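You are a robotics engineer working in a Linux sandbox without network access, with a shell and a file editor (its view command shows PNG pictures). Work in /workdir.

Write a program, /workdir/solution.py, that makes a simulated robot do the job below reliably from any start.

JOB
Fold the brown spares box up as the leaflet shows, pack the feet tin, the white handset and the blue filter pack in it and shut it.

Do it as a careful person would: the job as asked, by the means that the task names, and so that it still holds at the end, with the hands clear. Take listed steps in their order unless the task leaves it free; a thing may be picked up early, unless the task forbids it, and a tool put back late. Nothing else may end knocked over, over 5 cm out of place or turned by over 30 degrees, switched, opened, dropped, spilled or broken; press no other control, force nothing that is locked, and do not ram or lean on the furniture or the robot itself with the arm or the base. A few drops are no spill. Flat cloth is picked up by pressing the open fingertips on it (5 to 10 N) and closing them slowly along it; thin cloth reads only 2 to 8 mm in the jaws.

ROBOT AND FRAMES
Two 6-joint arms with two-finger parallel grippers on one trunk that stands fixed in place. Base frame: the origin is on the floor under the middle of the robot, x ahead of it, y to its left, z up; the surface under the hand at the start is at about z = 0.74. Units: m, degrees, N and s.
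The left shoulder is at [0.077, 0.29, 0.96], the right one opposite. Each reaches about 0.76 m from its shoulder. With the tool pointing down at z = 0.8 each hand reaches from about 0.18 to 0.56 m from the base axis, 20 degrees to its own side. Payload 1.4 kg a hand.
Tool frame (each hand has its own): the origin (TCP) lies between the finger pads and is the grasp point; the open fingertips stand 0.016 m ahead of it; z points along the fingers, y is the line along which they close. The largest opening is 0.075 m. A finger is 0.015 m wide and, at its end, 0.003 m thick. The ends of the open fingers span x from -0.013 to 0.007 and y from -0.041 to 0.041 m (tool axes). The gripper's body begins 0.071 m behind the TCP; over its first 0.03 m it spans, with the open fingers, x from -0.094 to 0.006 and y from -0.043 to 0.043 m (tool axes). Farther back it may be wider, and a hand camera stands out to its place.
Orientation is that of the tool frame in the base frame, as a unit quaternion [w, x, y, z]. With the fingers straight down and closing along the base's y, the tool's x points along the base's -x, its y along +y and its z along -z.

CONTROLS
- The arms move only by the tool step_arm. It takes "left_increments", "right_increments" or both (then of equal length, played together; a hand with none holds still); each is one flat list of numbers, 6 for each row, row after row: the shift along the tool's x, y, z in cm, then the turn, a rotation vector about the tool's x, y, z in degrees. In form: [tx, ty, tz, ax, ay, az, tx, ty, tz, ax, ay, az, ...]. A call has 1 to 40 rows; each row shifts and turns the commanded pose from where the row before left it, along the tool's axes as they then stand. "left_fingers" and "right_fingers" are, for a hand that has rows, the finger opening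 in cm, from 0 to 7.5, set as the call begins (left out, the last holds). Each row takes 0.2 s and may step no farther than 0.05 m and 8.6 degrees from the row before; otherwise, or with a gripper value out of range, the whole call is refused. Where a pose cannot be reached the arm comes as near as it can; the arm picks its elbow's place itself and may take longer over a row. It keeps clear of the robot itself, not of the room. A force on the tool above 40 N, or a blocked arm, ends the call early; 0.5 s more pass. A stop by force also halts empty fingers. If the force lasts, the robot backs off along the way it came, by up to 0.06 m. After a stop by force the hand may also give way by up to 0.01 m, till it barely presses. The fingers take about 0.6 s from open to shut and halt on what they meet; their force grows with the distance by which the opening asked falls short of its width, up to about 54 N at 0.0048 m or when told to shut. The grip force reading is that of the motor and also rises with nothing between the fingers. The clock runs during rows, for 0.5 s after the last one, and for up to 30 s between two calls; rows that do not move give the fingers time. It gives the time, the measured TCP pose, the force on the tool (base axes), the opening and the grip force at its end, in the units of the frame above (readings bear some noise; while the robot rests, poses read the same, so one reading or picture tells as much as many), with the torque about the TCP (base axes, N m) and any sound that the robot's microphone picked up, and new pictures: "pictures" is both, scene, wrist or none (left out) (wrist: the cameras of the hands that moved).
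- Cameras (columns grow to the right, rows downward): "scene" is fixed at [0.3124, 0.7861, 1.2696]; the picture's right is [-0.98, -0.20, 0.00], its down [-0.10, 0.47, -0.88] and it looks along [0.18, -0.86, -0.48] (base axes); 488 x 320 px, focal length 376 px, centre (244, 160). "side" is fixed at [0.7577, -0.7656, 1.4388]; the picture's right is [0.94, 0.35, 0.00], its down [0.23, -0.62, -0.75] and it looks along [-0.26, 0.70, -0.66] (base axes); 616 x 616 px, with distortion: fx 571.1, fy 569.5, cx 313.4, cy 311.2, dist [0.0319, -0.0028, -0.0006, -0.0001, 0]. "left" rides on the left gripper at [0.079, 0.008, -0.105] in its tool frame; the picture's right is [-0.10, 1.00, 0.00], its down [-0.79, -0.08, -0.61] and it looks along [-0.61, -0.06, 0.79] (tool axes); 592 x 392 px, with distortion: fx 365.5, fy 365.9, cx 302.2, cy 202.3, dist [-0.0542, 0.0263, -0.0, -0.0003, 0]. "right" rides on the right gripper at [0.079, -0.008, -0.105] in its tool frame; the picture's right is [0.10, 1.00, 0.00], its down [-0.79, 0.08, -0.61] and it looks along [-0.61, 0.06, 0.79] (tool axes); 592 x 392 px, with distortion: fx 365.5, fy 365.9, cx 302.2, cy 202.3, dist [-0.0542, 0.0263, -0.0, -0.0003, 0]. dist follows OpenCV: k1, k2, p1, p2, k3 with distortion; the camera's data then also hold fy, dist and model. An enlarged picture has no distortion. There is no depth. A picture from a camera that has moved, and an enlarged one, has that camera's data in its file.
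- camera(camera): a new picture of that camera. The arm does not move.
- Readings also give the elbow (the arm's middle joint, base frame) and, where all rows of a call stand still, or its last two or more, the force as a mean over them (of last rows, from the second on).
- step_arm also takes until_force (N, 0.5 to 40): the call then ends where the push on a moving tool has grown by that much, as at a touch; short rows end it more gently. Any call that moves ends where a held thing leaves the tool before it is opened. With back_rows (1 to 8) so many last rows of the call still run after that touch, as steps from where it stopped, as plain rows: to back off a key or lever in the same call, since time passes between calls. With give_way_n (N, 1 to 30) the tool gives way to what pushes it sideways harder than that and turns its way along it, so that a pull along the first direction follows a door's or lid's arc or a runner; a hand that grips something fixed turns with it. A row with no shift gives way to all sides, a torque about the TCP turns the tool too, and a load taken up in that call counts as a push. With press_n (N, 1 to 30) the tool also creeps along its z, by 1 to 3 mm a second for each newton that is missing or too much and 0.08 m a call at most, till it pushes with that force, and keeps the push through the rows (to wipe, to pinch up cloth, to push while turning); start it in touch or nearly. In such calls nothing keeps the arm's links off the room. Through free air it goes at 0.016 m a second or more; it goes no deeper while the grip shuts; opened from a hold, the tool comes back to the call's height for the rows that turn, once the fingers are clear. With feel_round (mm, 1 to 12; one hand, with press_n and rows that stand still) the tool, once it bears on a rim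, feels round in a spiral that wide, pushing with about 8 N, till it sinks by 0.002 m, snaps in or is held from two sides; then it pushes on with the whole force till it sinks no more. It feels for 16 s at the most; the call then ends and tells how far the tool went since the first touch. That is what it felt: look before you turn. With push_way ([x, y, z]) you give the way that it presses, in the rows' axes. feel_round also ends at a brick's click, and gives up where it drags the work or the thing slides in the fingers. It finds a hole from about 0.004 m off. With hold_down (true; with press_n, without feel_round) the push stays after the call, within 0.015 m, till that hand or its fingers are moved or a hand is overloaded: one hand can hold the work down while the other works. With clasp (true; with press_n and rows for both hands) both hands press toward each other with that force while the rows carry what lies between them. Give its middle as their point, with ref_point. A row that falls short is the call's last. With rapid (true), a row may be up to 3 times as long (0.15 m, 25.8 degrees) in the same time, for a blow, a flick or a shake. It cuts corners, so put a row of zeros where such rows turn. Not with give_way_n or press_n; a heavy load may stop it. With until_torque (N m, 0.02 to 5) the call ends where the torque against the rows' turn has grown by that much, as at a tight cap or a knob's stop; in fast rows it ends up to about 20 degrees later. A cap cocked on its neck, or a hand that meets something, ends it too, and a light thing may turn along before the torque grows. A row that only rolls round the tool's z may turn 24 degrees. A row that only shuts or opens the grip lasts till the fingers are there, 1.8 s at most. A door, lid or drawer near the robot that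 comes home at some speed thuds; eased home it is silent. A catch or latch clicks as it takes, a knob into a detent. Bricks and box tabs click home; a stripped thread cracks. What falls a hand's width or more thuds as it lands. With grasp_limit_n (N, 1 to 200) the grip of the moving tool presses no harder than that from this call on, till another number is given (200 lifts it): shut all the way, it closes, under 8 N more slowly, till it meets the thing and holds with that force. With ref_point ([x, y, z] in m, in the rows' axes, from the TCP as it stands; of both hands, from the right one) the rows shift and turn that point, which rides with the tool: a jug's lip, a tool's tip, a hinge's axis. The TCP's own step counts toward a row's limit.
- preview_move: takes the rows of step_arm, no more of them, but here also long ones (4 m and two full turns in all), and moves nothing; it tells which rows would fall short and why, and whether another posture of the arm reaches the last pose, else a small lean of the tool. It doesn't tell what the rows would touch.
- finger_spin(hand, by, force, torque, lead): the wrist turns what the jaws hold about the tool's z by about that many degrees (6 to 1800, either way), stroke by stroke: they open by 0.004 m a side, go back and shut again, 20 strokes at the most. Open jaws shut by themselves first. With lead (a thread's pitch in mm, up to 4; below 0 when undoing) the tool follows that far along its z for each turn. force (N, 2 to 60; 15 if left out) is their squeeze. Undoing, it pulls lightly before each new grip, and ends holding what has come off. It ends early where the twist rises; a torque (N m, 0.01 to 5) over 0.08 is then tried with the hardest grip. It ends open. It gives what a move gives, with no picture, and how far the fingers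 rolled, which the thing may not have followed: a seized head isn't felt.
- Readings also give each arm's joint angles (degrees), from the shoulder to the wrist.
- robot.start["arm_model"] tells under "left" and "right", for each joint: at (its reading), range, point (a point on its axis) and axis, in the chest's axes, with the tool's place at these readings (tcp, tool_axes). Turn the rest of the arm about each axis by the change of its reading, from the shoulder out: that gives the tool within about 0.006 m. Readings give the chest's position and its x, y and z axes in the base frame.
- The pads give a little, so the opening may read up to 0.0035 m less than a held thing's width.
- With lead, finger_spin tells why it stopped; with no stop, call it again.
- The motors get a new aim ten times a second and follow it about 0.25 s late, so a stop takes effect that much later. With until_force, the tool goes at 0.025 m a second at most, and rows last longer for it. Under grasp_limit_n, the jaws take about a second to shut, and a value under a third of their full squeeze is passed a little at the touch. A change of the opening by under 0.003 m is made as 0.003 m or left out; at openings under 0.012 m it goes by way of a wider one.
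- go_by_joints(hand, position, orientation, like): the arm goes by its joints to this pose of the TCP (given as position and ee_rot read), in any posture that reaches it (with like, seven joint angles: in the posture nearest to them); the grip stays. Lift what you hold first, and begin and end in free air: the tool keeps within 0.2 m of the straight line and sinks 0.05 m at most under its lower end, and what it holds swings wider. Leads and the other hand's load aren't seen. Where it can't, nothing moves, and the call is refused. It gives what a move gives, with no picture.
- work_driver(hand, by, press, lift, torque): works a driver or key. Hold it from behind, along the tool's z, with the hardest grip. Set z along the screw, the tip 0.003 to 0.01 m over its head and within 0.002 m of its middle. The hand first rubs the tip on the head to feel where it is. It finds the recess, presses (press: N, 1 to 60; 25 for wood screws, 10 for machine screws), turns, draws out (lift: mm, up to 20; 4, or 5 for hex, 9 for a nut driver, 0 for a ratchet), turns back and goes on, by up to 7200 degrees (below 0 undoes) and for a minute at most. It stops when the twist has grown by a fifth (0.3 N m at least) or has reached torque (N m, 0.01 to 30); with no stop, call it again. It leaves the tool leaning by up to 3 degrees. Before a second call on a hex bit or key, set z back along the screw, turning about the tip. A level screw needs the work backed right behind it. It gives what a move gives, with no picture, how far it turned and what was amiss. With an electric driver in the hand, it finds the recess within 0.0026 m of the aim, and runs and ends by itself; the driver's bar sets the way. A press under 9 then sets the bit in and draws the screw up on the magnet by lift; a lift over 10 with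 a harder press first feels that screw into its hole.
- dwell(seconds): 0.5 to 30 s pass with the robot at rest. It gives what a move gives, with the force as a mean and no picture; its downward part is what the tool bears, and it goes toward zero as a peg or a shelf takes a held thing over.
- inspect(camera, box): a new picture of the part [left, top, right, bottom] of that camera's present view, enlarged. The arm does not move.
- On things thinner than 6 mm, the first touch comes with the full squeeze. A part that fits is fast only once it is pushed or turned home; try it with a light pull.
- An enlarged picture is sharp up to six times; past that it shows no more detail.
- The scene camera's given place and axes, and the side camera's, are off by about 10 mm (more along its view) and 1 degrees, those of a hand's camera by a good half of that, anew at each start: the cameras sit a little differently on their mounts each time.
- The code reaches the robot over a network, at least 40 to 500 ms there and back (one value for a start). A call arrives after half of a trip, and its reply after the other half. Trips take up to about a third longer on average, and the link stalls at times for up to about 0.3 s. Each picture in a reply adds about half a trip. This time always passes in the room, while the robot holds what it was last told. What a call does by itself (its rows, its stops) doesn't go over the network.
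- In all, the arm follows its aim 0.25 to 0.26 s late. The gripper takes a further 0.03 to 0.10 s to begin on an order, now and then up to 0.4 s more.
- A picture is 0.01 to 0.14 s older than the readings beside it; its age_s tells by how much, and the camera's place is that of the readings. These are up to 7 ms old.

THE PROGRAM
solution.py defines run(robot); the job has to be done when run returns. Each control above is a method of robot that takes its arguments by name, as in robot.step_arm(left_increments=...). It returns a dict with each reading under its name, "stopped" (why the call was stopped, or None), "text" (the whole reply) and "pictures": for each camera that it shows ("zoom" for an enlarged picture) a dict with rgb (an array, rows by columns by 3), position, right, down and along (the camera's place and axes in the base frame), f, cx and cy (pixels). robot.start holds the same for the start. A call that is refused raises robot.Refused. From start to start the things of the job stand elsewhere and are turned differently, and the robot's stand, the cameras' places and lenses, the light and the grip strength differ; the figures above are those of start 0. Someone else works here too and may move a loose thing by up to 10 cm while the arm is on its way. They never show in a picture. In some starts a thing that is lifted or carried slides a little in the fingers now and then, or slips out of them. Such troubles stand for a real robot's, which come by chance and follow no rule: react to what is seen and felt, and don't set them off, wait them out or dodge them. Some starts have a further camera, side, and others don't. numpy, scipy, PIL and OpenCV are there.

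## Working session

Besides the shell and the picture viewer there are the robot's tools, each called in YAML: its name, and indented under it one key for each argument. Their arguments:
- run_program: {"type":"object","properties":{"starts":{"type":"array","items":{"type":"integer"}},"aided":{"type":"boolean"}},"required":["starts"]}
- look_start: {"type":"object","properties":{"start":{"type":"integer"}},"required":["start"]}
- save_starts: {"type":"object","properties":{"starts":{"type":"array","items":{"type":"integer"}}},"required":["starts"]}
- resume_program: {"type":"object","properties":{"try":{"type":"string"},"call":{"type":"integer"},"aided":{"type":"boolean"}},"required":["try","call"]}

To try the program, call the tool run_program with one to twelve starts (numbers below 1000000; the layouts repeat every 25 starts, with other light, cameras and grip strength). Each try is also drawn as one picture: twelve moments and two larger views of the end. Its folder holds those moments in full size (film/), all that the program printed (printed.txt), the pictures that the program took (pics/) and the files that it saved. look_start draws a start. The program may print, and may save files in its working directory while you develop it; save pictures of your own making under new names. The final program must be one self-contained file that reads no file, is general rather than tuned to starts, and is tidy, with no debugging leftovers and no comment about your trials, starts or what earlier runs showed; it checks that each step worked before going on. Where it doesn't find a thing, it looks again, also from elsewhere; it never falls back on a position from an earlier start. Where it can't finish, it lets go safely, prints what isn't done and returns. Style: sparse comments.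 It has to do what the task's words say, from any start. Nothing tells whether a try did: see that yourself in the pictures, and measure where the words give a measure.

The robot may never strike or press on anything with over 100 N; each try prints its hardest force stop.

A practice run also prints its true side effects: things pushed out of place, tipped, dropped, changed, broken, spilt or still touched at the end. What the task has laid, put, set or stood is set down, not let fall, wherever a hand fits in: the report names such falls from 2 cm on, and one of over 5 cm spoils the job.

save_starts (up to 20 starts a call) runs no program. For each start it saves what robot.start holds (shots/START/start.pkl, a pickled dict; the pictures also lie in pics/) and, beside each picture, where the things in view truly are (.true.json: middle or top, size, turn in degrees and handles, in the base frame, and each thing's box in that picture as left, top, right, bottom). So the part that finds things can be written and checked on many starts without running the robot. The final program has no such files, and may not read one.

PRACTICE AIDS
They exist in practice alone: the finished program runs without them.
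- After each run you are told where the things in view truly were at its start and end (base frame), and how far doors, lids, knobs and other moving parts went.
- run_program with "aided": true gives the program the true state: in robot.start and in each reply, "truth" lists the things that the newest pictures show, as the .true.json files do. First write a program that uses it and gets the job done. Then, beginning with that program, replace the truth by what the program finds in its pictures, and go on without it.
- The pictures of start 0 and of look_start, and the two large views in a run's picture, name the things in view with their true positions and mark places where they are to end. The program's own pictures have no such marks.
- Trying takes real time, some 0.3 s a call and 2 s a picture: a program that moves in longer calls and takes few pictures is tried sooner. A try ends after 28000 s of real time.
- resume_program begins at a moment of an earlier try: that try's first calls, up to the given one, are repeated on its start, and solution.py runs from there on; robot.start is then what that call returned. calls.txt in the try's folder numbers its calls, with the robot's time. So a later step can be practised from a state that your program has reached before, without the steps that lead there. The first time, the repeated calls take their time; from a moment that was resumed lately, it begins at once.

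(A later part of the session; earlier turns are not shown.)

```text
truly, at the end (base frame, m): brown spares box middle [0.417, 0.099, 0.741], turned 176.0 degrees; feet tin middle [0.446, 0.123, 0.755], turned -101.0 degrees; brown spares box inside top [0.416, 0.097, 0.743], turned 176.0 degrees; white handset middle [0.412, 0.055, 0.751], turned 86.0 degrees; blue filter pack middle [0.377, 0.125, 0.753], turned -3.0 degrees; brown spares box wall top middle [0.422, 0.182, 0.787], turned to 80.9 degrees (shut 90.0, open 0.0); brown spares box right front ear middle [0.364, 0.186, 0.764], turned to 89.6 degrees (shut 90.0, open 0.0); brown spares box front wall middle [0.422, 0.186, 0.764], turned to 89.4 degrees (shut 90.0, open 0.0); brown spares box lid flap middle [0.422, 0.174, 0.77], turned to 87.1 degrees (shut 90.0, open 0.0); brown spares box inner wall middle [0.422, 0.179, 0.765], turned to 98.1 degrees (shut 90.0, open 0.0); folded orange t-shirt middle [0.484, -0.361, 0.771], turned -88.0 degrees; brown spares box left front ear middle [0.48, 0.178, 0.764], turned to 89.6 degrees (shut 90.0, open 0.0); folded orange t-shirt middle [0.482, -0.357, 0.75], turned -90.0 degrees; brown spares box lid middle [0.416, 0.092, 0.787], turned to 92.3 degrees (shut 90.0, open 0.0); brown spares box right lid wing middle [0.334, 0.101, 0.77], turned to 88.5 degrees (shut 90.0, open 0.0); brown spares box right side middle [0.33, 0.105, 0.764], turned to 89.1 degrees (shut 90.0, open 0.0)
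truly, parts that move: brown spares box right front ear turns from 90 (shut) to 0 (open) degrees: -0 at the start, -30.2 to 172 on the way, 89.6 at the end; brown spares box right side turns from 90 (shut) to 0 (open) degrees: 0 at the start, 0 to 149.7 on the way, 89.1 at the end; brown spares box front wall turns from 90 (shut) to 0 (open) degrees: -0 at the start, -0.1 to 90.6 on the way, 89.4 at the end; brown spares box wall top turns from 90 (shut) to 0 (open) degrees: 0 at the start, 0 to 98.1 on the way, 80.9 at the end; brown spares box inner wall turns from 90 (shut) to 0 (open) degrees: 0 at the start, -0.1 to 107.5 on the way, 98.1 at the end; brown spares box right back ear turns from 90 (shut) to 0 (open) degrees: 0 at the start, -30.5 to 172 on the way, 89.5 at the end; brown spares box right lid wing turns from 90 (shut) to 0 (open) degrees: 0 at the start, 0 to 160.2 on the way, 88.5 at the end; brown spares box left front ear turns from 90 (shut) to 0 (open) degrees: -0 at the start, -14.9 to 167.6 on the way, 89.6 at the end
Done: finding the box.
Done: freeing it.
Done: folding the sides up.
Done: turning the ears in.
locking the front wall: stopped in row 9 (left hand): the force on the tool passed its limit at 40 N (the readings are from after the stop); the commanded pose is now the measured one
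Done: locking the front wall.
Done: folding the lid's wings and flap.
Done: packing.
Done: shutting the lid.
The box is folded, packed and shut.

start 103: the program ran to its end; ended at 2133 s after 1095 calls; force stops 0; side effects: none; picture: runs/062_start103/film.png
truly, at the start (base frame, m): brown spares box middle [0.32, 0.081, 0.741], turned -176.0 degrees; feet tin middle [0.461, 0.286, 0.752], turned 37.0 degrees; brown spares box inside top [0.321, 0.079, 0.743], turned -176.0 degrees; white handset middle [0.391, 0.383, 0.748], turned 98.0 degrees; blue filter pack middle [0.6, -0.431, 0.75], turned 82.0 degrees; brown spares box right back ear middle [0.22, -0.035, 0.741], turned to 0.0 degrees (shut 90.0, open 0.0); brown spares box back wall middle [0.328, -0.028, 0.741], turned to -0.0 degrees (shut 90.0, open 0.0); brown spares box right lid wing middle [0.237, -0.142, 0.741], turned to 0.0 degrees (shut 90.0, open 0.0); brown spares box lid middle [0.336, -0.132, 0.741], turned to -0.0 degrees (shut 90.0, open 0.0); brown spares box right side middle [0.212, 0.073, 0.741], turned to 0.0 degrees (shut 90.0, open 0.0); brown spares box wall top middle [0.311, 0.216, 0.741], turned to 0.0 degrees (shut 90.0, open 0.0); brown spares box inner wall middle [0.309, 0.241, 0.741], turned to 0.0 degrees (shut 90.0, open 0.0); brown spares box front wall middle [0.313, 0.19, 0.741], turned to -0.0 degrees (shut 90.0, open 0.0); brown spares box left back ear middle [0.437, -0.02, 0.741], turned to 0.0 degrees (shut 90.0, open 0.0); brown spares box left front ear middle [0.421, 0.2, 0.741], turned to -0.0 degrees (shut 90.0, open 0.0); brown spares box left lid wing middle [0.435, -0.128, 0.741], turned to 0.0 degrees (shut 90.0, open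 0.0)
truly, at the end (base frame, m): brown spares box middle [0.39, 0.101, 0.741], turned -180.0 degrees; feet tin middle [0.415, 0.122, 0.755], turned -91.0 degrees; brown spares box inside top [0.39, 0.099, 0.743], turned -180.0 degrees; white handset middle [0.389, 0.056, 0.751], turned 90.0 degrees; blue filter pack middle [0.345, 0.13, 0.753], turned -178.0 degrees; brown spares box wall top middle [0.389, 0.184, 0.787], turned to 89.0 degrees (shut 90.0, open 0.0); brown spares box right front ear middle [0.331, 0.184, 0.764], turned to 89.6 degrees (shut 90.0, open 0.0); brown spares box front wall middle [0.389, 0.188, 0.764], turned to 89.3 degrees (shut 90.0, open 0.0); brown spares box lid flap middle [0.389, 0.176, 0.769], turned to 86.8 degrees (shut 90.0, open 0.0); brown spares box inner wall middle [0.389, 0.181, 0.764], turned to 90.1 degrees (shut 90.0, open 0.0); brown spares box left front ear middle [0.447, 0.185, 0.764], turned to 89.6 degrees (shut 90.0, open 0.0); brown spares box lid middle [0.39, 0.094, 0.787], turned to 92.7 degrees (shut 90.0, open 0.0); brown spares box right lid wing middle [0.307, 0.096, 0.769], turned to 87.5 degrees (shut 90.0, open 0.0); brown spares box right side middle [0.303, 0.1, 0.764], turned to 89.1 degrees (shut 90.0, open 0.0); folded orange t-shirt middle [0.333, -0.458, 0.771], turned -89.0 degrees; folded orange t-shirt middle [0.331, -0.455, 0.75], turned -91.0 degrees
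truly, parts that move: brown spares box right back ear turns from 90 (shut) to 0 (open) degrees: 0 at the start, -67.7 to 172 on the way, 89.3 at the end; brown spares box back wall turns from 90 (shut) to 0 (open) degrees: -0 at the start, -0.1 to 90.6 on the way, 87.1 at the end; brown spares box right lid wing turns from 90 (shut) to 0 (open) degrees: 0 at the start, 0 to 155.5 on the way, 87.5 at the end; brown spares box lid turns from 90 (shut) to 0 (open) degrees: -0 at the start, -0.4 to 92.7 on the way, 92.7 at the end; brown spares box right side turns from 90 (shut) to 0 (open) degrees: 0 at the start, 0 to 161 on the way, 89.1 at the end; brown spares box wall top turns from 90 (shut) to 0 (open) degrees: 0 at the start, 0 to 97.7 on the way, 89 at the end; brown spares box inner wall turns from 90 (shut) to 0 (open) degrees: 0 at the start, 0 to 109.6 on the way, 90.1 at the end; brown spares box front wall turns from 90 (shut) to 0 (open) degrees: -0 at the start, -0.1 to 90.5 on the way, 89.3 at the end
Done: finding the box.
Done: freeing it.
Done: folding the sides up.
Done: turning the ears in.
Done: locking the front wall.
Done: folding the lid's wings and flap.
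Done: packing.
Done: shutting the lid.
The box is folded, packed and shut.

start 112: the program ran to its end; ended at 1796 s after 877 calls; force stops 1, the hardest at 40 N; side effects: none; picture: runs/062_start112/film.png
truly, at the start (base frame, m): brown spares box middle [0.414, 0.143, 0.741], turned 173.0 degrees; feet tin middle [0.498, 0.509, 0.752], turned -17.0 degrees; brown spares box inside top [0.413, 0.141, 0.743], turned 173.0 degrees; white handset middle [0.34, 0.431, 0.748], turned 99.0 degrees; blue filter pack middle [0.656, -0.238, 0.75], turned 155.0 degrees; brown spares box right back ear middle [0.293, 0.047, 0.741], turned to 0.0 degrees (shut 90.0, open 0.0); brown spares box right lid wing middle [0.29, -0.061, 0.741], turned to 0.0 degrees (shut 90.0, open 0.0); brown spares box back wall middle [0.401, 0.034, 0.741], turned to -0.0 degrees (shut 90.0, open 0.0); brown spares box lid middle [0.389, -0.069, 0.741], turned to -0.0 degrees (shut 90.0, open 0.0); brown spares box right side middle [0.305, 0.155, 0.741], turned to 0.0 degrees (shut 90.0, open 0.0); brown spares box lid flap middle [0.378, -0.168, 0.741], turned to 0.0 degrees (shut 90.0, open 0.0); brown spares box left lid wing middle [0.488, -0.083, 0.741], turned to 0.0 degrees (shut 90.0, open 0.0); brown spares box left back ear middle [0.509, 0.023, 0.741], turned to 0.0 degrees (shut 90.0, open 0.0); brown spares box right front ear middle [0.318, 0.266, 0.741], turned to -0.0 degrees (shut 90.0, open 0.0); brown spares box left side middle [0.522, 0.13, 0.741], turned to 0.0 degrees (shut 90.0, open 0.0); brown spares box front wall middle [0.426, 0.251, 0.741], turned to -0.0 degrees (shut 90.0, open 0.0)
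truly, at the end (base frame, m): brown spares box middle [0.407, 0.158, 0.741], turned 178.0 degrees; feet tin middle [0.432, 0.174, 0.755], turned 53.0 degrees; brown spares box inside top [0.407, 0.157, 0.743], turned 178.0 degrees; white handset middle [0.403, 0.11, 0.751], turned 87.0 degrees; blue filter pack middle [0.361, 0.19, 0.753], turned 179.0 degrees; brown spares box wall top middle [0.409, 0.242, 0.787], turned to 87.7 degrees (shut 90.0, open 0.0); folded orange t-shirt middle [0.383, -0.309, 0.771], turned -90.0 degrees; brown spares box right front ear middle [0.351, 0.243, 0.764], turned to 89.6 degrees (shut 90.0, open 0.0); brown spares box front wall middle [0.409, 0.245, 0.764], turned to 89.3 degrees (shut 90.0, open 0.0); brown spares box lid flap middle [0.409, 0.233, 0.769], turned to 86.7 degrees (shut 90.0, open 0.0); brown spares box inner wall middle [0.409, 0.238, 0.765], turned to 91.4 degrees (shut 90.0, open 0.0); folded orange t-shirt middle [0.381, -0.306, 0.75], turned -92.0 degrees; brown spares box left front ear middle [0.468, 0.24, 0.764], turned to 89.6 degrees (shut 90.0, open 0.0); brown spares box lid middle [0.407, 0.151, 0.787], turned to 92.7 degrees (shut 90.0, open 0.0); brown spares box right lid wing middle [0.324, 0.157, 0.769], turned to 88.6 degrees (shut 90.0, open 0.0); brown spares box right side middle [0.32, 0.161, 0.764], turned to 89.1 degrees (shut 90.0, open 0.0)
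truly, parts that move: brown spares box right back ear turns from 90 (shut) to 0 (open) degrees: 0 at the start, -43.5 to 171.7 on the way, 89.3 at the end; brown spares box right lid wing turns from 90 (shut) to 0 (open) degrees: 0 at the start, 0 to 158.2 on the way, 88.6 at the end; brown spares box back wall turns from 90 (shut) to 0 (open) degrees: -0 at the start, -0.1 to 90.6 on the way, 87.1 at the end; brown spares box lid turns from 90 (shut) to 0 (open) degrees: -0 at the start, -0.5 to 92.7 on the way, 92.7 at the end; brown spares box right side turns from 90 (shut) to 0 (open) degrees: 0 at the start, 0 to 153.3 on the way, 89.1 at the end; brown spares box lid flap turns from 90 (shut) to 0 (open) degrees: 0 at the start, 0 to 113.7 on the way, 86.7 at the end; brown spares box left lid wing turns from 90 (shut) to 0 (open) degrees: 0 at the start, 0 to 160.6 on the way, 87.5 at the end; brown spares box left back ear turns from 90 (shut) to 0 (open) degrees: 0 at the start, -31.6 to 172 on the way, 89.3 at the end
Done: finding the box.
Done: freeing it.
Done: folding the sides up.
Done: turning the ears in.
locking the front wall: stopped in row 8 (left hand): the force on the tool passed its limit at 40 N (the readings are from after the stop); the commanded pose is now the measured one
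Done: locking the front wall.
Done: folding the lid's wings and flap.
Done: packing.
Done: shutting the lid.
The box is folded, packed and shut.

start 122: the program ran to its end; ended at 1906 s after 864 calls; force stops 0; side effects: none; picture: runs/062_start122/film.png
truly, at the start (base frame, m): brown spares box middle [0.397, 0.123, 0.741], turned 170.0 degrees; feet tin middle [0.353, 0.431, 0.752], turned 100.0 degrees; brown spares box inside top [0.397, 0.121, 0.743], turned 170.0 degrees; white handset middle [0.54, 0.379, 0.748], turned 109.0 degrees; blue filter pack middle [0.514, -0.229, 0.75], turned -96.0 degrees; brown spares box right lid wing middle [0.262, -0.073, 0.741], turned to 0.0 degrees (shut 90.0, open 0.0); brown spares box right back ear middle [0.271, 0.035, 0.741], turned to 0.0 degrees (shut 90.0, open 0.0); brown spares box lid middle [0.36, -0.087, 0.741], turned to -0.0 degrees (shut 90.0, open 0.0); brown spares box back wall middle [0.378, 0.015, 0.741], turned to -0.0 degrees (shut 90.0, open 0.0); brown spares box right front ear middle [0.309, 0.252, 0.741], turned to -0.0 degrees (shut 90.0, open 0.0); brown spares box lid flap middle [0.342, -0.185, 0.741], turned to 0.0 degrees (shut 90.0, open 0.0); brown spares box inner wall middle [0.425, 0.281, 0.741], turned to 0.0 degrees (shut 90.0, open 0.0); brown spares box wall top middle [0.421, 0.256, 0.741], turned to 0.0 degrees (shut 90.0, open 0.0); brown spares box front wall middle [0.416, 0.23, 0.741], turned to -0.0 degrees (shut 90.0, open 0.0); brown spares box right side middle [0.29, 0.142, 0.741], turned to -0.0 degrees (shut 90.0, open 0.0); brown spares box left lid wing middle [0.457, -0.107, 0.741], turned to 0.0 degrees (shut 90.0, open 0.0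)
truly, at the end (base frame, m): brown spares box middle [0.415, 0.132, 0.741], turned 178.0 degrees; feet tin middle [0.443, 0.155, 0.755], turned -13.0 degrees; brown spares box inside top [0.415, 0.13, 0.743], turned 178.0 degrees; white handset middle [0.54, 0.379, 0.748], turned 109.0 degrees; blue filter pack middle [0.538, -0.267, 0.75], turned -95.0 degrees; brown spares box lid flap middle [0.405, -0.178, 0.752], turned to 36.7 degrees (shut 90.0, open 0.0); brown spares box wall top middle [0.417, 0.215, 0.787], turned to 89.1 degrees (shut 90.0, open 0.0); brown spares box right front ear middle [0.359, 0.217, 0.764], turned to 89.6 degrees (shut 90.0, open 0.0); brown spares box front wall middle [0.417, 0.218, 0.764], turned to 89.3 degrees (shut 90.0, open 0.0); brown spares box inner wall middle [0.417, 0.211, 0.764], turned to 90.0 degrees (shut 90.0, open 0.0); brown spares box right lid wing middle [0.325, -0.082, 0.759], turned to 88.0 degrees (shut 90.0, open 0.0); brown spares box lid middle [0.408, -0.082, 0.742], turned to -0.0 degrees (shut 90.0, open 0.0); brown spares box left lid wing middle [0.492, -0.087, 0.759], turned to 84.3 degrees (shut 90.0, open 0.0); brown spares box left front ear middle [0.475, 0.213, 0.764], turned to 89.6 degrees (shut 90.0, open 0.0); folded orange t-shirt middle [0.433, -0.408, 0.771], turned -89.0 degrees; folded orange t-shirt middle [0.431, -0.405, 0.75], turned -91.0 degrees
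truly, parts that move: brown spares box right lid wing turns from 90 (shut) to 0 (open) degrees: 0 at the start, 0 to 157.8 on the way, 88 at the end; brown spares box right back ear turns from 90 (shut) to 0 (open) degrees: 0 at the start, -45.7 to 172 on the way, 89.3 at the end; brown spares box lid turns from 90 (shut) to 0 (open) degrees: -0 at the start, -0.1 to 0.1 on the way, -0 at the end; brown spares box back wall turns from 90 (shut) to 0 (open) degrees: -0 at the start, -0.1 to 1 on the way, 0 at the end; brown spares box right front ear turns from 90 (shut) to 0 (open) degrees: -0 at the start, -45.3 to 172 on the way, 89.6 at the end; brown spares box lid flap turns from 90 (shut) to 0 (open) degrees: 0 at the start, 0 to 74.3 on the way, 36.7 at the end; brown spares box inner wall turns from 90 (shut) to 0 (open) degrees: 0 at the start, 0 to 110.5 on the way, 90 at the end; brown spares box wall top turns from 90 (shut) to 0 (open) degrees: 0 at the start, 0 to 97.6 on the way, 89.1 at the end
Done: finding the box.
Done: freeing it.
Done: folding the sides up.
Done: turning the ears in.
Done: locking the front wall.
Done: folding the lid's wings and flap.
packing the feet tin: the feet tin has been moved
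packing the feet tin: the feet tin is not under the hand
packing the feet tin: the feet tin has been moved
packing the feet tin: the fingers do not pass the feet tin
packing the feet tin: the feet tin is not under the hand
packing the feet tin: the feet tin is not under the hand
packing the feet tin: the fingers do not pass the feet tin
packing the feet tin: the fingers do not pass the feet tin
packing the feet tin: the feet tin is not under the hand
Gave up: packing the feet tin. Not done: packing, shutting the lid.

start 113: the program ran to its end; ended at 1844 s after 852 calls; force stops 0; side effects: none; picture: runs/062_start113/film.png
truly, at the start (base frame, m): brown spares box middle [0.434, 0.121, 0.741], turned 166.0 degrees; feet tin middle [0.375, 0.392, 0.752], turned 33.0 degrees; brown spares box inside top [0.433, 0.119, 0.743], turned 166.0 degrees; white handset middle [0.548, 0.425, 0.748], turned -33.0 degrees; blue filter pack middle [0.617, -0.232, 0.75], turned -34.0 degrees; brown spares box right lid wing middle [0.284, -0.064, 0.741], turned to 0.0 degrees (shut 90.0, open 0.0); brown spares box right front ear middle [0.356, 0.256, 0.741], turned to -0.0 degrees (shut 90.0, open 0.0); brown spares box right back ear middle [0.301, 0.043, 0.741], turned to 0.0 degrees (shut 90.0, open 0.0); brown spares box lid middle [0.381, -0.086, 0.741], turned to -0.0 degrees (shut 90.0, open 0.0); brown spares box inner wall middle [0.474, 0.276, 0.741], turned to 0.0 degrees (shut 90.0, open 0.0); brown spares box wall top middle [0.467, 0.252, 0.741], turned to 0.0 degrees (shut 90.0, open 0.0); brown spares box back wall middle [0.407, 0.015, 0.741], turned to -0.0 degrees (shut 90.0, open 0.0); brown spares box front wall middle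 [0.461, 0.227, 0.741], turned to -0.0 degrees (shut 90.0, open 0.0); brown spares box right side middle [0.328, 0.148, 0.741], turned to 0.0 degrees (shut 90.0, open 0.0); brown spares box lid flap middle [0.356, -0.182, 0.741], turned to 0.0 degrees (shut 90.0, open 0.0); brown spares box left lid wing middle [0.476, -0.113, 0.741], turned to 0.0 degrees (shut 90.0, open 0.0)
truly, at the end (base frame, m): brown spares box middle [0.431, 0.115, 0.741], turned 180.0 degrees; feet tin middle [0.457, 0.14, 0.755], turned -131.0 degrees; brown spares box inside top [0.431, 0.114, 0.743], turned 180.0 degrees; white handset middle [0.424, 0.069, 0.751], turned -91.0 degrees; blue filter pack middle [0.386, 0.143, 0.753], turned 1.0 degrees; brown spares box wall top middle [0.431, 0.199, 0.787], turned to 86.8 degrees (shut 90.0, open 0.0); brown spares box right front ear middle [0.373, 0.199, 0.764], turned to 89.6 degrees (shut 90.0, open 0.0); brown spares box front wall middle [0.431, 0.202, 0.764], turned to 89.3 degrees (shut 90.0, open 0.0); folded orange t-shirt middle [0.433, -0.358, 0.771], turned -89.0 degrees; brown spares box lid flap middle [0.431, 0.191, 0.769], turned to 86.8 degrees (shut 90.0, open 0.0); brown spares box inner wall middle [0.431, 0.195, 0.765], turned to 92.3 degrees (shut 90.0, open 0.0); folded orange t-shirt middle [0.431, -0.355, 0.75], turned -91.0 degrees; brown spares box left front ear middle [0.489, 0.199, 0.764], turned to 89.6 degrees (shut 90.0, open 0.0); brown spares box lid middle [0.431, 0.108, 0.787], turned to 92.7 degrees (shut 90.0, open 0.0); brown spares box right lid wing middle [0.348, 0.112, 0.769], turned to 87.5 degrees (shut 90.0, open 0.0); brown spares box right side middle [0.344, 0.116, 0.764], turned to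 89.1 degrees (shut 90.0, open 0.0)
truly, parts that move: brown spares box right lid wing turns from 90 (shut) to 0 (open) degrees: 0 at the start, 0 to 159.9 on the way, 87.5 at the end; brown spares box right front ear turns from 90 (shut) to 0 (open) degrees: -0 at the start, -33.4 to 172 on the way, 89.6 at the end; brown spares box right back ear turns from 90 (shut) to 0 (open) degrees: 0 at the start, -33.8 to 171.9 on the way, 89.3 at the end; brown spares box lid turns from 90 (shut) to 0 (open) degrees: -0 at the start, -0.4 to 92.7 on the way, 92.7 at the end; brown spares box inner wall turns from 90 (shut) to 0 (open) degrees: 0 at the start, -0.1 to 108.4 on the way, 92.3 at the end; brown spares box wall top turns from 90 (shut) to 0 (open) degrees: 0 at the start, 0 to 97.5 on the way, 86.8 at the end; brown spares box back wall turns from 90 (shut) to 0 (open) degrees: -0 at the start, -0.1 to 90.6 on the way, 87.1 at the end; brown spares box front wall turns from 90 (shut) to 0 (open) degrees: -0 at the start, -0.1 to 90.5 on the way, 89.3 at the end
Done: finding the box.
Done: freeing it.
looking: stopped in row 11 (left hand): the arm was blocked; the commanded pose is now the measured one
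Done: folding the sides up.
Done: turning the ears in.
Done: locking the front wall.
Done: folding the lid's wings and flap.
packing the white handset: the white handset is not in the jaws
Done: packing.
Done: shutting the lid.
The box is folded, packed and shut.

start 111: the program ran to its end; ended at 1849 s after 879 calls; force stops 1, the hardest at 40 N; side effects: none; picture: runs/062_start111/film.png
truly, at the start (base frame, m): brown spares box middle [0.482, 0.05, 0.741], turned 160.0 degrees; feet tin middle [0.63, 0.345, 0.752], turned -61.0 degrees; brown spares box inside top [0.481, 0.048, 0.743], turned 160.0 degrees; white handset middle [0.409, 0.289, 0.748], turned -88.0 degrees; blue filter pack middle [0.684, -0.303, 0.75], turned -180.0 degrees; brown spares box right lid wing middle [0.316, -0.121, 0.741], turned to 0.0 degrees (shut 90.0, open 0.0); brown spares box right back ear middle [0.343, -0.016, 0.741], turned to 0.0 degrees (shut 90.0, open 0.0); brown spares box right front ear middle [0.416, 0.191, 0.741], turned to -0.0 degrees (shut 90.0, open 0.0); brown spares box lid middle [0.41, -0.151, 0.741], turned to -0.0 degrees (shut 90.0, open 0.0); brown spares box back wall middle [0.445, -0.053, 0.741], turned to -0.0 degrees (shut 90.0, open 0.0); brown spares box right side middle [0.379, 0.086, 0.741], turned to 0.0 degrees (shut 90.0, open 0.0); brown spares box lid flap middle [0.377, -0.245, 0.741], turned to 0.0 degrees (shut 90.0, open 0.0); brown spares box front wall middle [0.518, 0.153, 0.741], turned to -0.0 degrees (shut 90.0, open 0.0); brown spares box wall top middle [0.527, 0.177, 0.741], turned to 0.0 degrees (shut 90.0, open 0.0); brown spares box left lid wing middle [0.503, -0.188, 0.741],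 turned to 0.0 degrees (shut 90.0, open 0.0); brown spares box inner wall middle [0.536, 0.201, 0.741], turned to 0.0 degrees (shut 90.0, open 0.0)
truly, at the end (base frame, m): brown spares box middle [0.379, 0.105, 0.741], turned 177.0 degrees; feet tin middle [0.408, 0.128, 0.755], turned -73.0 degrees; brown spares box inside top [0.379, 0.103, 0.743], turned 177.0 degrees; white handset middle [0.375, 0.058, 0.751], turned -93.0 degrees; blue filter pack middle [0.339, 0.134, 0.753], turned -3.0 degrees; brown spares box wall top middle [0.384, 0.188, 0.787], turned to 81.4 degrees (shut 90.0, open 0.0); brown spares box right front ear middle [0.325, 0.191, 0.764], turned to 89.6 degrees (shut 90.0, open 0.0); brown spares box front wall middle [0.384, 0.191, 0.764], turned to 89.4 degrees (shut 90.0, open 0.0); brown spares box lid flap middle [0.383, 0.18, 0.77], turned to 87.1 degrees (shut 90.0, open 0.0); brown spares box inner wall middle [0.383, 0.184, 0.765], turned to 97.6 degrees (shut 90.0, open 0.0); brown spares box left front ear middle [0.442, 0.185, 0.764], turned to 89.6 degrees (shut 90.0, open 0.0); brown spares box lid middle [0.379, 0.097, 0.787], turned to 92.3 degrees (shut 90.0, open 0.0); brown spares box right lid wing middle [0.296, 0.105, 0.77], turned to 87.9 degrees (shut 90.0, open 0.0); brown spares box right side middle [0.292, 0.109, 0.764], turned to 89.0 degrees (shut 90.0, open 0.0); folded orange t-shirt middle [0.433, -0.458, 0.771], turned -89.0 degrees; folded orange t-shirt middle [0.431, -0.455, 0.75], turned -91.0 degrees
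truly, parts that move: brown spares box right lid wing turns from 90 (shut) to 0 (open) degrees: 0 at the start, 0 to 159 on the way, 87.9 at the end; brown spares box right back ear turns from 90 (shut) to 0 (open) degrees: 0 at the start, -31.7 to 172 on the way, 89.5 at the end; brown spares box right front ear turns from 90 (shut) to 0 (open) degrees: -0 at the start, -31.4 to 172 on the way, 89.6 at the end; brown spares box lid turns from 90 (shut) to 0 (open) degrees: -0 at the start, -0.4 to 92.3 on the way, 92.3 at the end; brown spares box back wall turns from 90 (shut) to 0 (open) degrees: -0 at the start, -0.1 to 90.6 on the way, 87.1 at the end; brown spares box right side turns from 90 (shut) to 0 (open) degrees: 0 at the start, 0 to 150.1 on the way, 89 at the end; brown spares box lid flap turns from 90 (shut) to 0 (open) degrees: 0 at the start, 0 to 113.1 on the way, 87.1 at the end; brown spares box front wall turns from 90 (shut) to 0 (open) degrees: -0 at the start, -0.1 to 90.6 on the way, 89.4 at the end
Done: finding the box.
Done: freeing it.
Done: folding the sides up.
Done: turning the ears in.
locking the front wall: stopped in row 9 (left hand): the force on the tool passed its limit at 40 N (the readings are from after the stop); the commanded pose is now the measured one
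Done: locking the front wall.
Done: folding the lid's wings and flap.
Done: packing.
Done: shutting the lid.
The box is folded, packed and shut.

start 123: the program ran to its end; ended at 2033 s after 900 calls; force stops 0; side effects: none; picture: runs/062_start123/film.png
truly, at the start (base frame, m): brown spares box middle [0.532, 0.082, 0.741], turned 144.0 degrees; feet tin middle [0.488, 0.383, 0.752], turned 80.0 degrees; brown spares box inside top [0.531, 0.08, 0.743], turned 144.0 degrees; white handset middle [0.489, 0.286, 0.748], turned 100.0 degrees; blue filter pack middle [0.727, -0.289, 0.75], turned -154.0 degrees; brown spares box right lid wing middle [0.326, -0.036, 0.741], turned to 0.0 degrees (shut 90.0, open 0.0); brown spares box lid flap middle [0.351, -0.173, 0.741], turned to 0.0 degrees (shut 90.0, open 0.0); brown spares box lid middle [0.408, -0.092, 0.741], turned to -0.0 degrees (shut 90.0, open 0.0); brown spares box right side middle [0.444, 0.145, 0.741], turned to 0.0 degrees (shut 90.0, open 0.0); brown spares box right front ear middle [0.509, 0.236, 0.741], turned to -0.0 degrees (shut 90.0, open 0.0); brown spares box right back ear middle [0.381, 0.057, 0.741], turned to 0.0 degrees (shut 90.0, open 0.0); brown spares box back wall middle [0.469, -0.007, 0.741], turned to -0.0 degrees (shut 90.0, open 0.0); brown spares box left lid wing middle [0.487, -0.152, 0.741], turned to 0.0 degrees (shut 90.0, open 0.0); brown spares box front wall middle [0.596, 0.171, 0.741], turned to -0.0 degrees (shut 90.0, open 0.0); brown spares box wall top middle [0.611, 0.192, 0.741], turned to 0.0 degrees (shut 90.0, open 0.0); brown spares box left back ear middle [0.558, -0.07, 0.741], turned to 0.0 degrees (shut 90.0,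 open 0.0)
truly, at the end (base frame, m): brown spares box middle [0.452, 0.111, 0.741], turned 176.0 degrees; feet tin middle [0.478, 0.129, 0.755], turned 63.0 degrees; brown spares box inside top [0.452, 0.109, 0.743], turned 176.0 degrees; white handset middle [0.448, 0.067, 0.751], turned 86.0 degrees; blue filter pack middle [0.409, 0.141, 0.753], turned -4.0 degrees; brown spares box wall top middle [0.458, 0.194, 0.787], turned to 89.8 degrees (shut 90.0, open 0.0); brown spares box right front ear middle [0.4, 0.198, 0.764], turned to 89.6 degrees (shut 90.0, open 0.0); brown spares box front wall middle [0.458, 0.198, 0.764], turned to 89.3 degrees (shut 90.0, open 0.0); brown spares box lid flap middle [0.458, 0.186, 0.769], turned to 86.7 degrees (shut 90.0, open 0.0); brown spares box inner wall middle [0.458, 0.19, 0.764], turned to 89.3 degrees (shut 90.0, open 0.0); brown spares box left front ear middle [0.516, 0.19, 0.764], turned to 89.6 degrees (shut 90.0, open 0.0); brown spares box lid middle [0.452, 0.104, 0.787], turned to 92.7 degrees (shut 90.0, open 0.0); brown spares box right lid wing middle [0.37, 0.113, 0.769], turned to 87.5 degrees (shut 90.0, open 0.0); brown spares box right side middle [0.366, 0.117, 0.764], turned to 89.2 degrees (shut 90.0, open 0.0); folded orange t-shirt middle [0.523, -0.422, 0.771], turned -94.0 degrees; folded orange t-shirt middle [0.523, -0.42, 0.75], turned -94.0 degrees
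truly, parts that move: brown spares box right lid wing turns from 90 (shut) to 0 (open) degrees: 0 at the start, 0 to 160.4 on the way, 87.5 at the end; brown spares box lid flap turns from 90 (shut) to 0 (open) degrees: 0 at the start, 0 to 113.7 on the way, 86.7 at the end; brown spares box lid turns from 90 (shut) to 0 (open) degrees: -0 at the start, -0.4 to 92.7 on the way, 92.7 at the end; brown spares box right side turns from 90 (shut) to 0 (open) degrees: 0 at the start, 0 to 160.7 on the way, 89.2 at the end; brown spares box right front ear turns from 90 (shut) to 0 (open) degrees: -0 at the start, -66.6 to 172 on the way, 89.6 at the end; brown spares box right back ear turns from 90 (shut) to 0 (open) degrees: 0 at the start, -66.9 to 172 on the way, 89.3 at the end; brown spares box back wall turns from 90 (shut) to 0 (open) degrees: -0 at the start, -0.2 to 90.6 on the way, 87.1 at the end; brown spares box left lid wing turns from 90 (shut) to 0 (open) degrees: 0 at the start, 0 to 157.4 on the way, 87.5 at the end
Done: finding the box.
Done: freeing it.
Done: folding the sides up.
Done: turning the ears in.
Done: locking the front wall.
Done: folding the lid's wings and flap.
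packing the blue filter pack: the fingers do not pass the blue filter pack
Done: packing.
Done: shutting the lid.
The box is folded, packed and shut.

start 121: the program ran to its end; ended at 1728 s after 821 calls; force stops 1, the hardest at 40 N; side effects: none; picture: runs/062_start121/film.png
truly, at the start (base frame, m): brown spares box middle [0.415, 0.247, 0.741], turned 172.0 degrees; feet tin middle [0.342, 0.509, 0.752], turned 56.0 degrees; brown spares box inside top [0.415, 0.245, 0.743], turned 172.0 degrees; white handset middle [0.505, 0.494, 0.748], turned 107.0 degrees; blue filter pack middle [0.751, -0.213, 0.75], turned -173.0 degrees; brown spares box right lid wing middle [0.286, 0.047, 0.741], turned to 0.0 degrees (shut 90.0, open 0.0); brown spares box right front ear middle [0.324, 0.373, 0.741], turned to -0.0 degrees (shut 90.0, open 0.0); brown spares box lid flap middle [0.37, -0.063, 0.741], turned to 0.0 degrees (shut 90.0, open 0.0); brown spares box lid middle [0.384, 0.036, 0.741], turned to -0.0 degrees (shut 90.0, open 0.0); brown spares box right side middle [0.307, 0.263, 0.741], turned to 0.0 degrees (shut 90.0, open 0.0); brown spares box right back ear middle [0.292, 0.155, 0.741], turned to 0.0 degrees (shut 90.0, open 0.0); brown spares box front wall middle [0.431, 0.355, 0.741], turned to -0.0 degrees (shut 90.0, open 0.0); brown spares box wall top middle [0.435, 0.38, 0.741], turned to 0.0 degrees (shut 90.0, open 0.0); brown spares box inner wall middle [0.439, 0.405, 0.741], turned to 0.0 degrees (shut 90.0, open 0.0); brown spares box back wall middle [0.399, 0.138, 0.741], turned to -0.0 degrees (shut 90.0, open 0.0); brown spares box left lid wing middle [0.482, 0.018, 0.741], turned to 0.0 degrees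 (shut 90.0, open 0.0)
truly, at the end (base frame, m): brown spares box middle [0.407, 0.135, 0.741], turned 179.0 degrees; feet tin middle [0.435, 0.157, 0.755], turned -139.0 degrees; brown spares box inside top [0.407, 0.133, 0.743], turned 179.0 degrees; white handset middle [0.402, 0.092, 0.751], turned 89.0 degrees; blue filter pack middle [0.36, 0.165, 0.753], turned 179.0 degrees; brown spares box wall top middle [0.408, 0.218, 0.787], turned to 81.6 degrees (shut 90.0, open 0.0); folded orange t-shirt middle [0.433, -0.31, 0.771], turned -89.0 degrees; brown spares box right front ear middle [0.35, 0.22, 0.764], turned to 89.6 degrees (shut 90.0, open 0.0); brown spares box front wall middle [0.409, 0.222, 0.764], turned to 89.4 degrees (shut 90.0, open 0.0); folded orange t-shirt middle [0.431, -0.307, 0.75], turned -92.0 degrees; brown spares box lid flap middle [0.408, 0.21, 0.77], turned to 86.9 degrees (shut 90.0, open 0.0); brown spares box inner wall middle [0.408, 0.215, 0.765], turned to 97.5 degrees (shut 90.0, open 0.0); brown spares box left front ear middle [0.467, 0.217, 0.764], turned to 89.6 degrees (shut 90.0, open 0.0); brown spares box lid middle [0.406, 0.128, 0.787], turned to 92.4 degrees (shut 90.0, open 0.0); brown spares box right lid wing middle [0.324, 0.133, 0.77], turned to 88.5 degrees (shut 90.0, open 0.0); brown spares box right side middle [0.32, 0.137, 0.764], turned to 89.1 degrees (shut 90.0, open 0.0)
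truly, parts that move: brown spares box right lid wing turns from 90 (shut) to 0 (open) degrees: 0 at the start, 0 to 163.9 on the way, 88.5 at the end; brown spares box right front ear turns from 90 (shut) to 0 (open) degrees: -0 at the start, -32.8 to 172 on the way, 89.6 at the end; brown spares box lid flap turns from 90 (shut) to 0 (open) degrees: 0 at the start, 0 to 113.6 on the way, 86.9 at the end; brown spares box lid turns from 90 (shut) to 0 (open) degrees: -0 at the start, -0.5 to 92.4 on the way, 92.4 at the end; brown spares box right side turns from 90 (shut) to 0 (open) degrees: 0 at the start, 0 to 150.4 on the way, 89.1 at the end; brown spares box right back ear turns from 90 (shut) to 0 (open) degrees: 0 at the start, -33.2 to 172 on the way, 89.5 at the end; brown spares box front wall turns from 90 (shut) to 0 (open) degrees: -0 at the start, -0.1 to 90.6 on the way, 89.4 at the end; brown spares box wall top turns from 90 (shut) to 0 (open) degrees: 0 at the start, 0 to 98.3 on the way, 81.6 at the end
Done: finding the box.
Done: freeing it.
Done: folding the sides up.
Done: turning the ears in.
locking the front wall: stopped in row 9 (left hand): the force on the tool passed its limit at 40 N (the readings are from after the stop); the commanded pose is now the measured one
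Done: locking the front wall.
Done: folding the lid's wings and flap.
Done: packing.
Done: shutting the lid.
The box is folded, packed and shut.

start 117: the program ran to its end; ended at 1930 s after 840 calls; force stops 1, the hardest at 40 N; side effects: none; picture: runs/062_start117/film.png
truly, at the start (base frame, m): brown spares box middle [0.323, 0.026, 0.741], turned -168.0 degrees; feet tin middle [0.288, 0.267, 0.752], turned 79.0 degrees; brown spares box inside top [0.324, 0.024, 0.743], turned -168.0 degrees; white handset middle [0.469, 0.334, 0.748], turned -110.0 degrees; blue filter pack middle [0.714, -0.306, 0.75], turned 127.0 degrees; brown spares box back wall middle [0.346, -0.081, 0.741], turned to -0.0 degrees (shut 90.0, open 0.0); brown spares box right back ear middle [0.239, -0.102, 0.741], turned to 0.0 degrees (shut 90.0, open 0.0); brown spares box lid middle [0.367, -0.183, 0.741], turned to -0.0 degrees (shut 90.0, open 0.0); brown spares box right lid wing middle [0.27, -0.206, 0.741], turned to 0.0 degrees (shut 90.0, open 0.0); brown spares box left back ear middle [0.452, -0.058, 0.741], turned to 0.0 degrees (shut 90.0, open 0.0); brown spares box right side middle [0.217, 0.004, 0.741], turned to 0.0 degrees (shut 90.0, open 0.0); brown spares box inner wall middle [0.291, 0.183, 0.741], turned to 0.0 degrees (shut 90.0, open 0.0); brown spares box wall top middle [0.296, 0.158, 0.741], turned to 0.0 degrees (shut 90.0, open 0.0); brown spares box front wall middle [0.301, 0.133, 0.741], turned to -0.0 degrees (shut 90.0, open 0.0); brown spares box left lid wing middle [0.464, -0.166, 0.741], turned to 0.0 degrees (shut 90.0, open 0.0); brown spares box lid flap middle [0.387, -0.28, 0.741], turned to 0.0 degrees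 (shut 90.0, open 0.0)
truly, at the end (base frame, m): brown spares box middle [0.397, 0.108, 0.741], turned -180.0 degrees; feet tin middle [0.424, 0.132, 0.755], turned -1.0 degrees; brown spares box inside top [0.397, 0.106, 0.743], turned -180.0 degrees; white handset middle [0.394, 0.064, 0.751], turned -90.0 degrees; blue filter pack middle [0.352, 0.136, 0.753], turned -179.0 degrees; brown spares box wall top middle [0.396, 0.191, 0.787], turned to 89.6 degrees (shut 90.0, open 0.0); brown spares box front wall middle [0.396, 0.194, 0.764], turned to 89.3 degrees (shut 90.0, open 0.0); brown spares box lid flap middle [0.396, 0.183, 0.769], turned to 86.7 degrees (shut 90.0, open 0.0); brown spares box inner wall middle [0.396, 0.187, 0.764], turned to 89.5 degrees (shut 90.0, open 0.0); brown spares box left front ear middle [0.454, 0.191, 0.764], turned to 89.6 degrees (shut 90.0, open 0.0); brown spares box lid middle [0.397, 0.1, 0.787], turned to 92.7 degrees (shut 90.0, open 0.0); brown spares box right lid wing middle [0.314, 0.103, 0.769], turned to 88.9 degrees (shut 90.0, open 0.0); brown spares box right side middle [0.31, 0.107, 0.764], turned to 89.2 degrees (shut 90.0, open 0.0); folded orange t-shirt middle [0.333, -0.458, 0.771], turned -89.0 degrees; folded orange t-shirt middle [0.331, -0.455, 0.75], turned -91.0 degrees; brown spares box left lid wing middle [0.479, 0.104, 0.769], turned to 87.5 degrees (shut 90.0, open 0.0)
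truly, parts that move: brown spares box back wall turns from 90 (shut) to 0 (open) degrees: -0 at the start, -0.1 to 90.6 on the way, 87.1 at the end; brown spares box right back ear turns from 90 (shut) to 0 (open) degrees: 0 at the start, -46.5 to 170.1 on the way, 89.3 at the end; brown spares box lid turns from 90 (shut) to 0 (open) degrees: -0 at the start, -0.3 to 92.7 on the way, 92.7 at the end; brown spares box right lid wing turns from 90 (shut) to 0 (open) degrees: 0 at the start, 0 to 158.9 on the way, 88.9 at the end; brown spares box left back ear turns from 90 (shut) to 0 (open) degrees: 0 at the start, -35.1 to 172 on the way, 89.3 at the end; brown spares box right side turns from 90 (shut) to 0 (open) degrees: 0 at the start, 0 to 154.1 on the way, 89.2 at the end; brown spares box inner wall turns from 90 (shut) to 0 (open) degrees: 0 at the start, -0.1 to 110.3 on the way, 89.5 at the end; brown spares box wall top turns from 90 (shut) to 0 (open) degrees: 0 at the start, 0 to 98.1 on the way, 89.6 at the end
Done: finding the box.
Done: freeing it.
Done: folding the sides up.
Done: turning the ears in.
Done: locking the front wall.
Done: folding the lid's wings and flap.
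Done: packing.
Done: shutting the lid.
The box is folded, packed and shut.

start 109: the program ran to its end; ended at 2009 s after 918 calls; force stops 0; side effects: none; picture: runs/062_start109/film.png
truly, at the start (base frame, m): brown spares box middle [0.468, 0.132, 0.741], turned -169.0 degrees; feet tin middle [0.587, 0.355, 0.752], turned 19.0 degrees; brown spares box inside top [0.468, 0.13, 0.743], turned -169.0 degrees; white handset middle [0.657, 0.123, 0.748], turned -179.0 degrees; blue filter pack middle [0.747, -0.378, 0.75], turned 108.0 degrees; brown spares box right lid wing middle [0.411, -0.099, 0.741], turned to 0.0 degrees (shut 90.0, open 0.0); brown spares box right back ear middle [0.381, 0.005, 0.741], turned to 0.0 degrees (shut 90.0, open 0.0); brown spares box right front ear middle [0.34, 0.221, 0.741], turned to -0.0 degrees (shut 90.0, open 0.0); brown spares box lid middle [0.508, -0.077, 0.741], turned to -0.0 degrees (shut 90.0, open 0.0); brown spares box right side middle [0.36, 0.111, 0.741], turned to 0.0 degrees (shut 90.0, open 0.0); brown spares box front wall middle [0.447, 0.239, 0.741], turned to -0.0 degrees (shut 90.0, open 0.0); brown spares box wall top middle [0.442, 0.265, 0.741], turned to 0.0 degrees (shut 90.0, open 0.0); brown spares box inner wall middle [0.437, 0.29, 0.741], turned to 0.0 degrees (shut 90.0, open 0.0); brown spares box back wall middle [0.488, 0.025, 0.741], turned to -0.0 degrees (shut 90.0, open 0.0); brown spares box lid flap middle [0.527, -0.175, 0.741], turned to 0.0 degrees (shut 90.0, open 0.0); brown spares box left front ear middle [0.554, 0.262, 0.741], turned to -0.0 degrees (shut 90.0, open 0.0)
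truly, at the end (base frame, m): brown spares box middle [0.41, 0.097, 0.741], turned -178.0 degrees; feet tin middle [0.438, 0.119, 0.755], turned 64.0 degrees; brown spares box inside top [0.41, 0.096, 0.743], turned -178.0 degrees; white handset middle [0.414, 0.054, 0.751], turned 92.0 degrees; blue filter pack middle [0.364, 0.125, 0.753], turned -177.0 degrees; brown spares box wall top middle [0.407, 0.181, 0.787], turned to 88.1 degrees (shut 90.0, open 0.0); brown spares box front wall middle [0.407, 0.184, 0.764], turned to 89.3 degrees (shut 90.0, open 0.0); brown spares box right front ear middle [0.349, 0.179, 0.764], turned to 89.6 degrees (shut 90.0, open 0.0); brown spares box lid flap middle [0.408, 0.172, 0.769], turned to 86.8 degrees (shut 90.0, open 0.0); brown spares box inner wall middle [0.408, 0.177, 0.765], turned to 91.0 degrees (shut 90.0, open 0.0); brown spares box left front ear middle [0.466, 0.183, 0.764], turned to 89.6 degrees (shut 90.0, open 0.0); folded orange t-shirt middle [0.483, -0.408, 0.771], turned -89.0 degrees; folded orange t-shirt middle [0.481, -0.405, 0.75], turned -91.0 degrees; brown spares box lid middle [0.411, 0.09, 0.787], turned to 92.6 degrees (shut 90.0, open 0.0); brown spares box right lid wing middle [0.328, 0.09, 0.769], turned to 87.5 degrees (shut 90.0, open 0.0); brown spares box right side middle [0.324, 0.094, 0.764], turned to 89.1 degrees (shut 90.0, open 0.0)
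truly, parts that move: brown spares box right lid wing turns from 90 (shut) to 0 (open) degrees: 0 at the start, 0 to 158.8 on the way, 87.5 at the end; brown spares box right back ear turns from 90 (shut) to 0 (open) degrees: 0 at the start, -34 to 171.5 on the way, 89.3 at the end; brown spares box right front ear turns from 90 (shut) to 0 (open) degrees: -0 at the start, -33.6 to 172 on the way, 89.6 at the end; brown spares box lid turns from 90 (shut) to 0 (open) degrees: -0 at the start, -0.3 to 92.6 on the way, 92.6 at the end; brown spares box right side turns from 90 (shut) to 0 (open) degrees: 0 at the start, 0 to 150.6 on the way, 89.1 at the end; brown spares box front wall turns from 90 (shut) to 0 (open) degrees: -0 at the start, -0.1 to 90.6 on the way, 89.3 at the end; brown spares box wall top turns from 90 (shut) to 0 (open) degrees: 0 at the start, 0 to 98.1 on the way, 88.1 at the end; brown spares box inner wall turns from 90 (shut) to 0 (open) degrees: 0 at the start, -0.2 to 110.2 on the way, 91 at the end
Done: finding the box.
Done: freeing it.
Done: folding the sides up.
Done: turning the ears in.
Done: locking the front wall.
Done: folding the lid's wings and flap.
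Done: packing.
Done: shutting the lid.
The box is folded, packed and shut.
```

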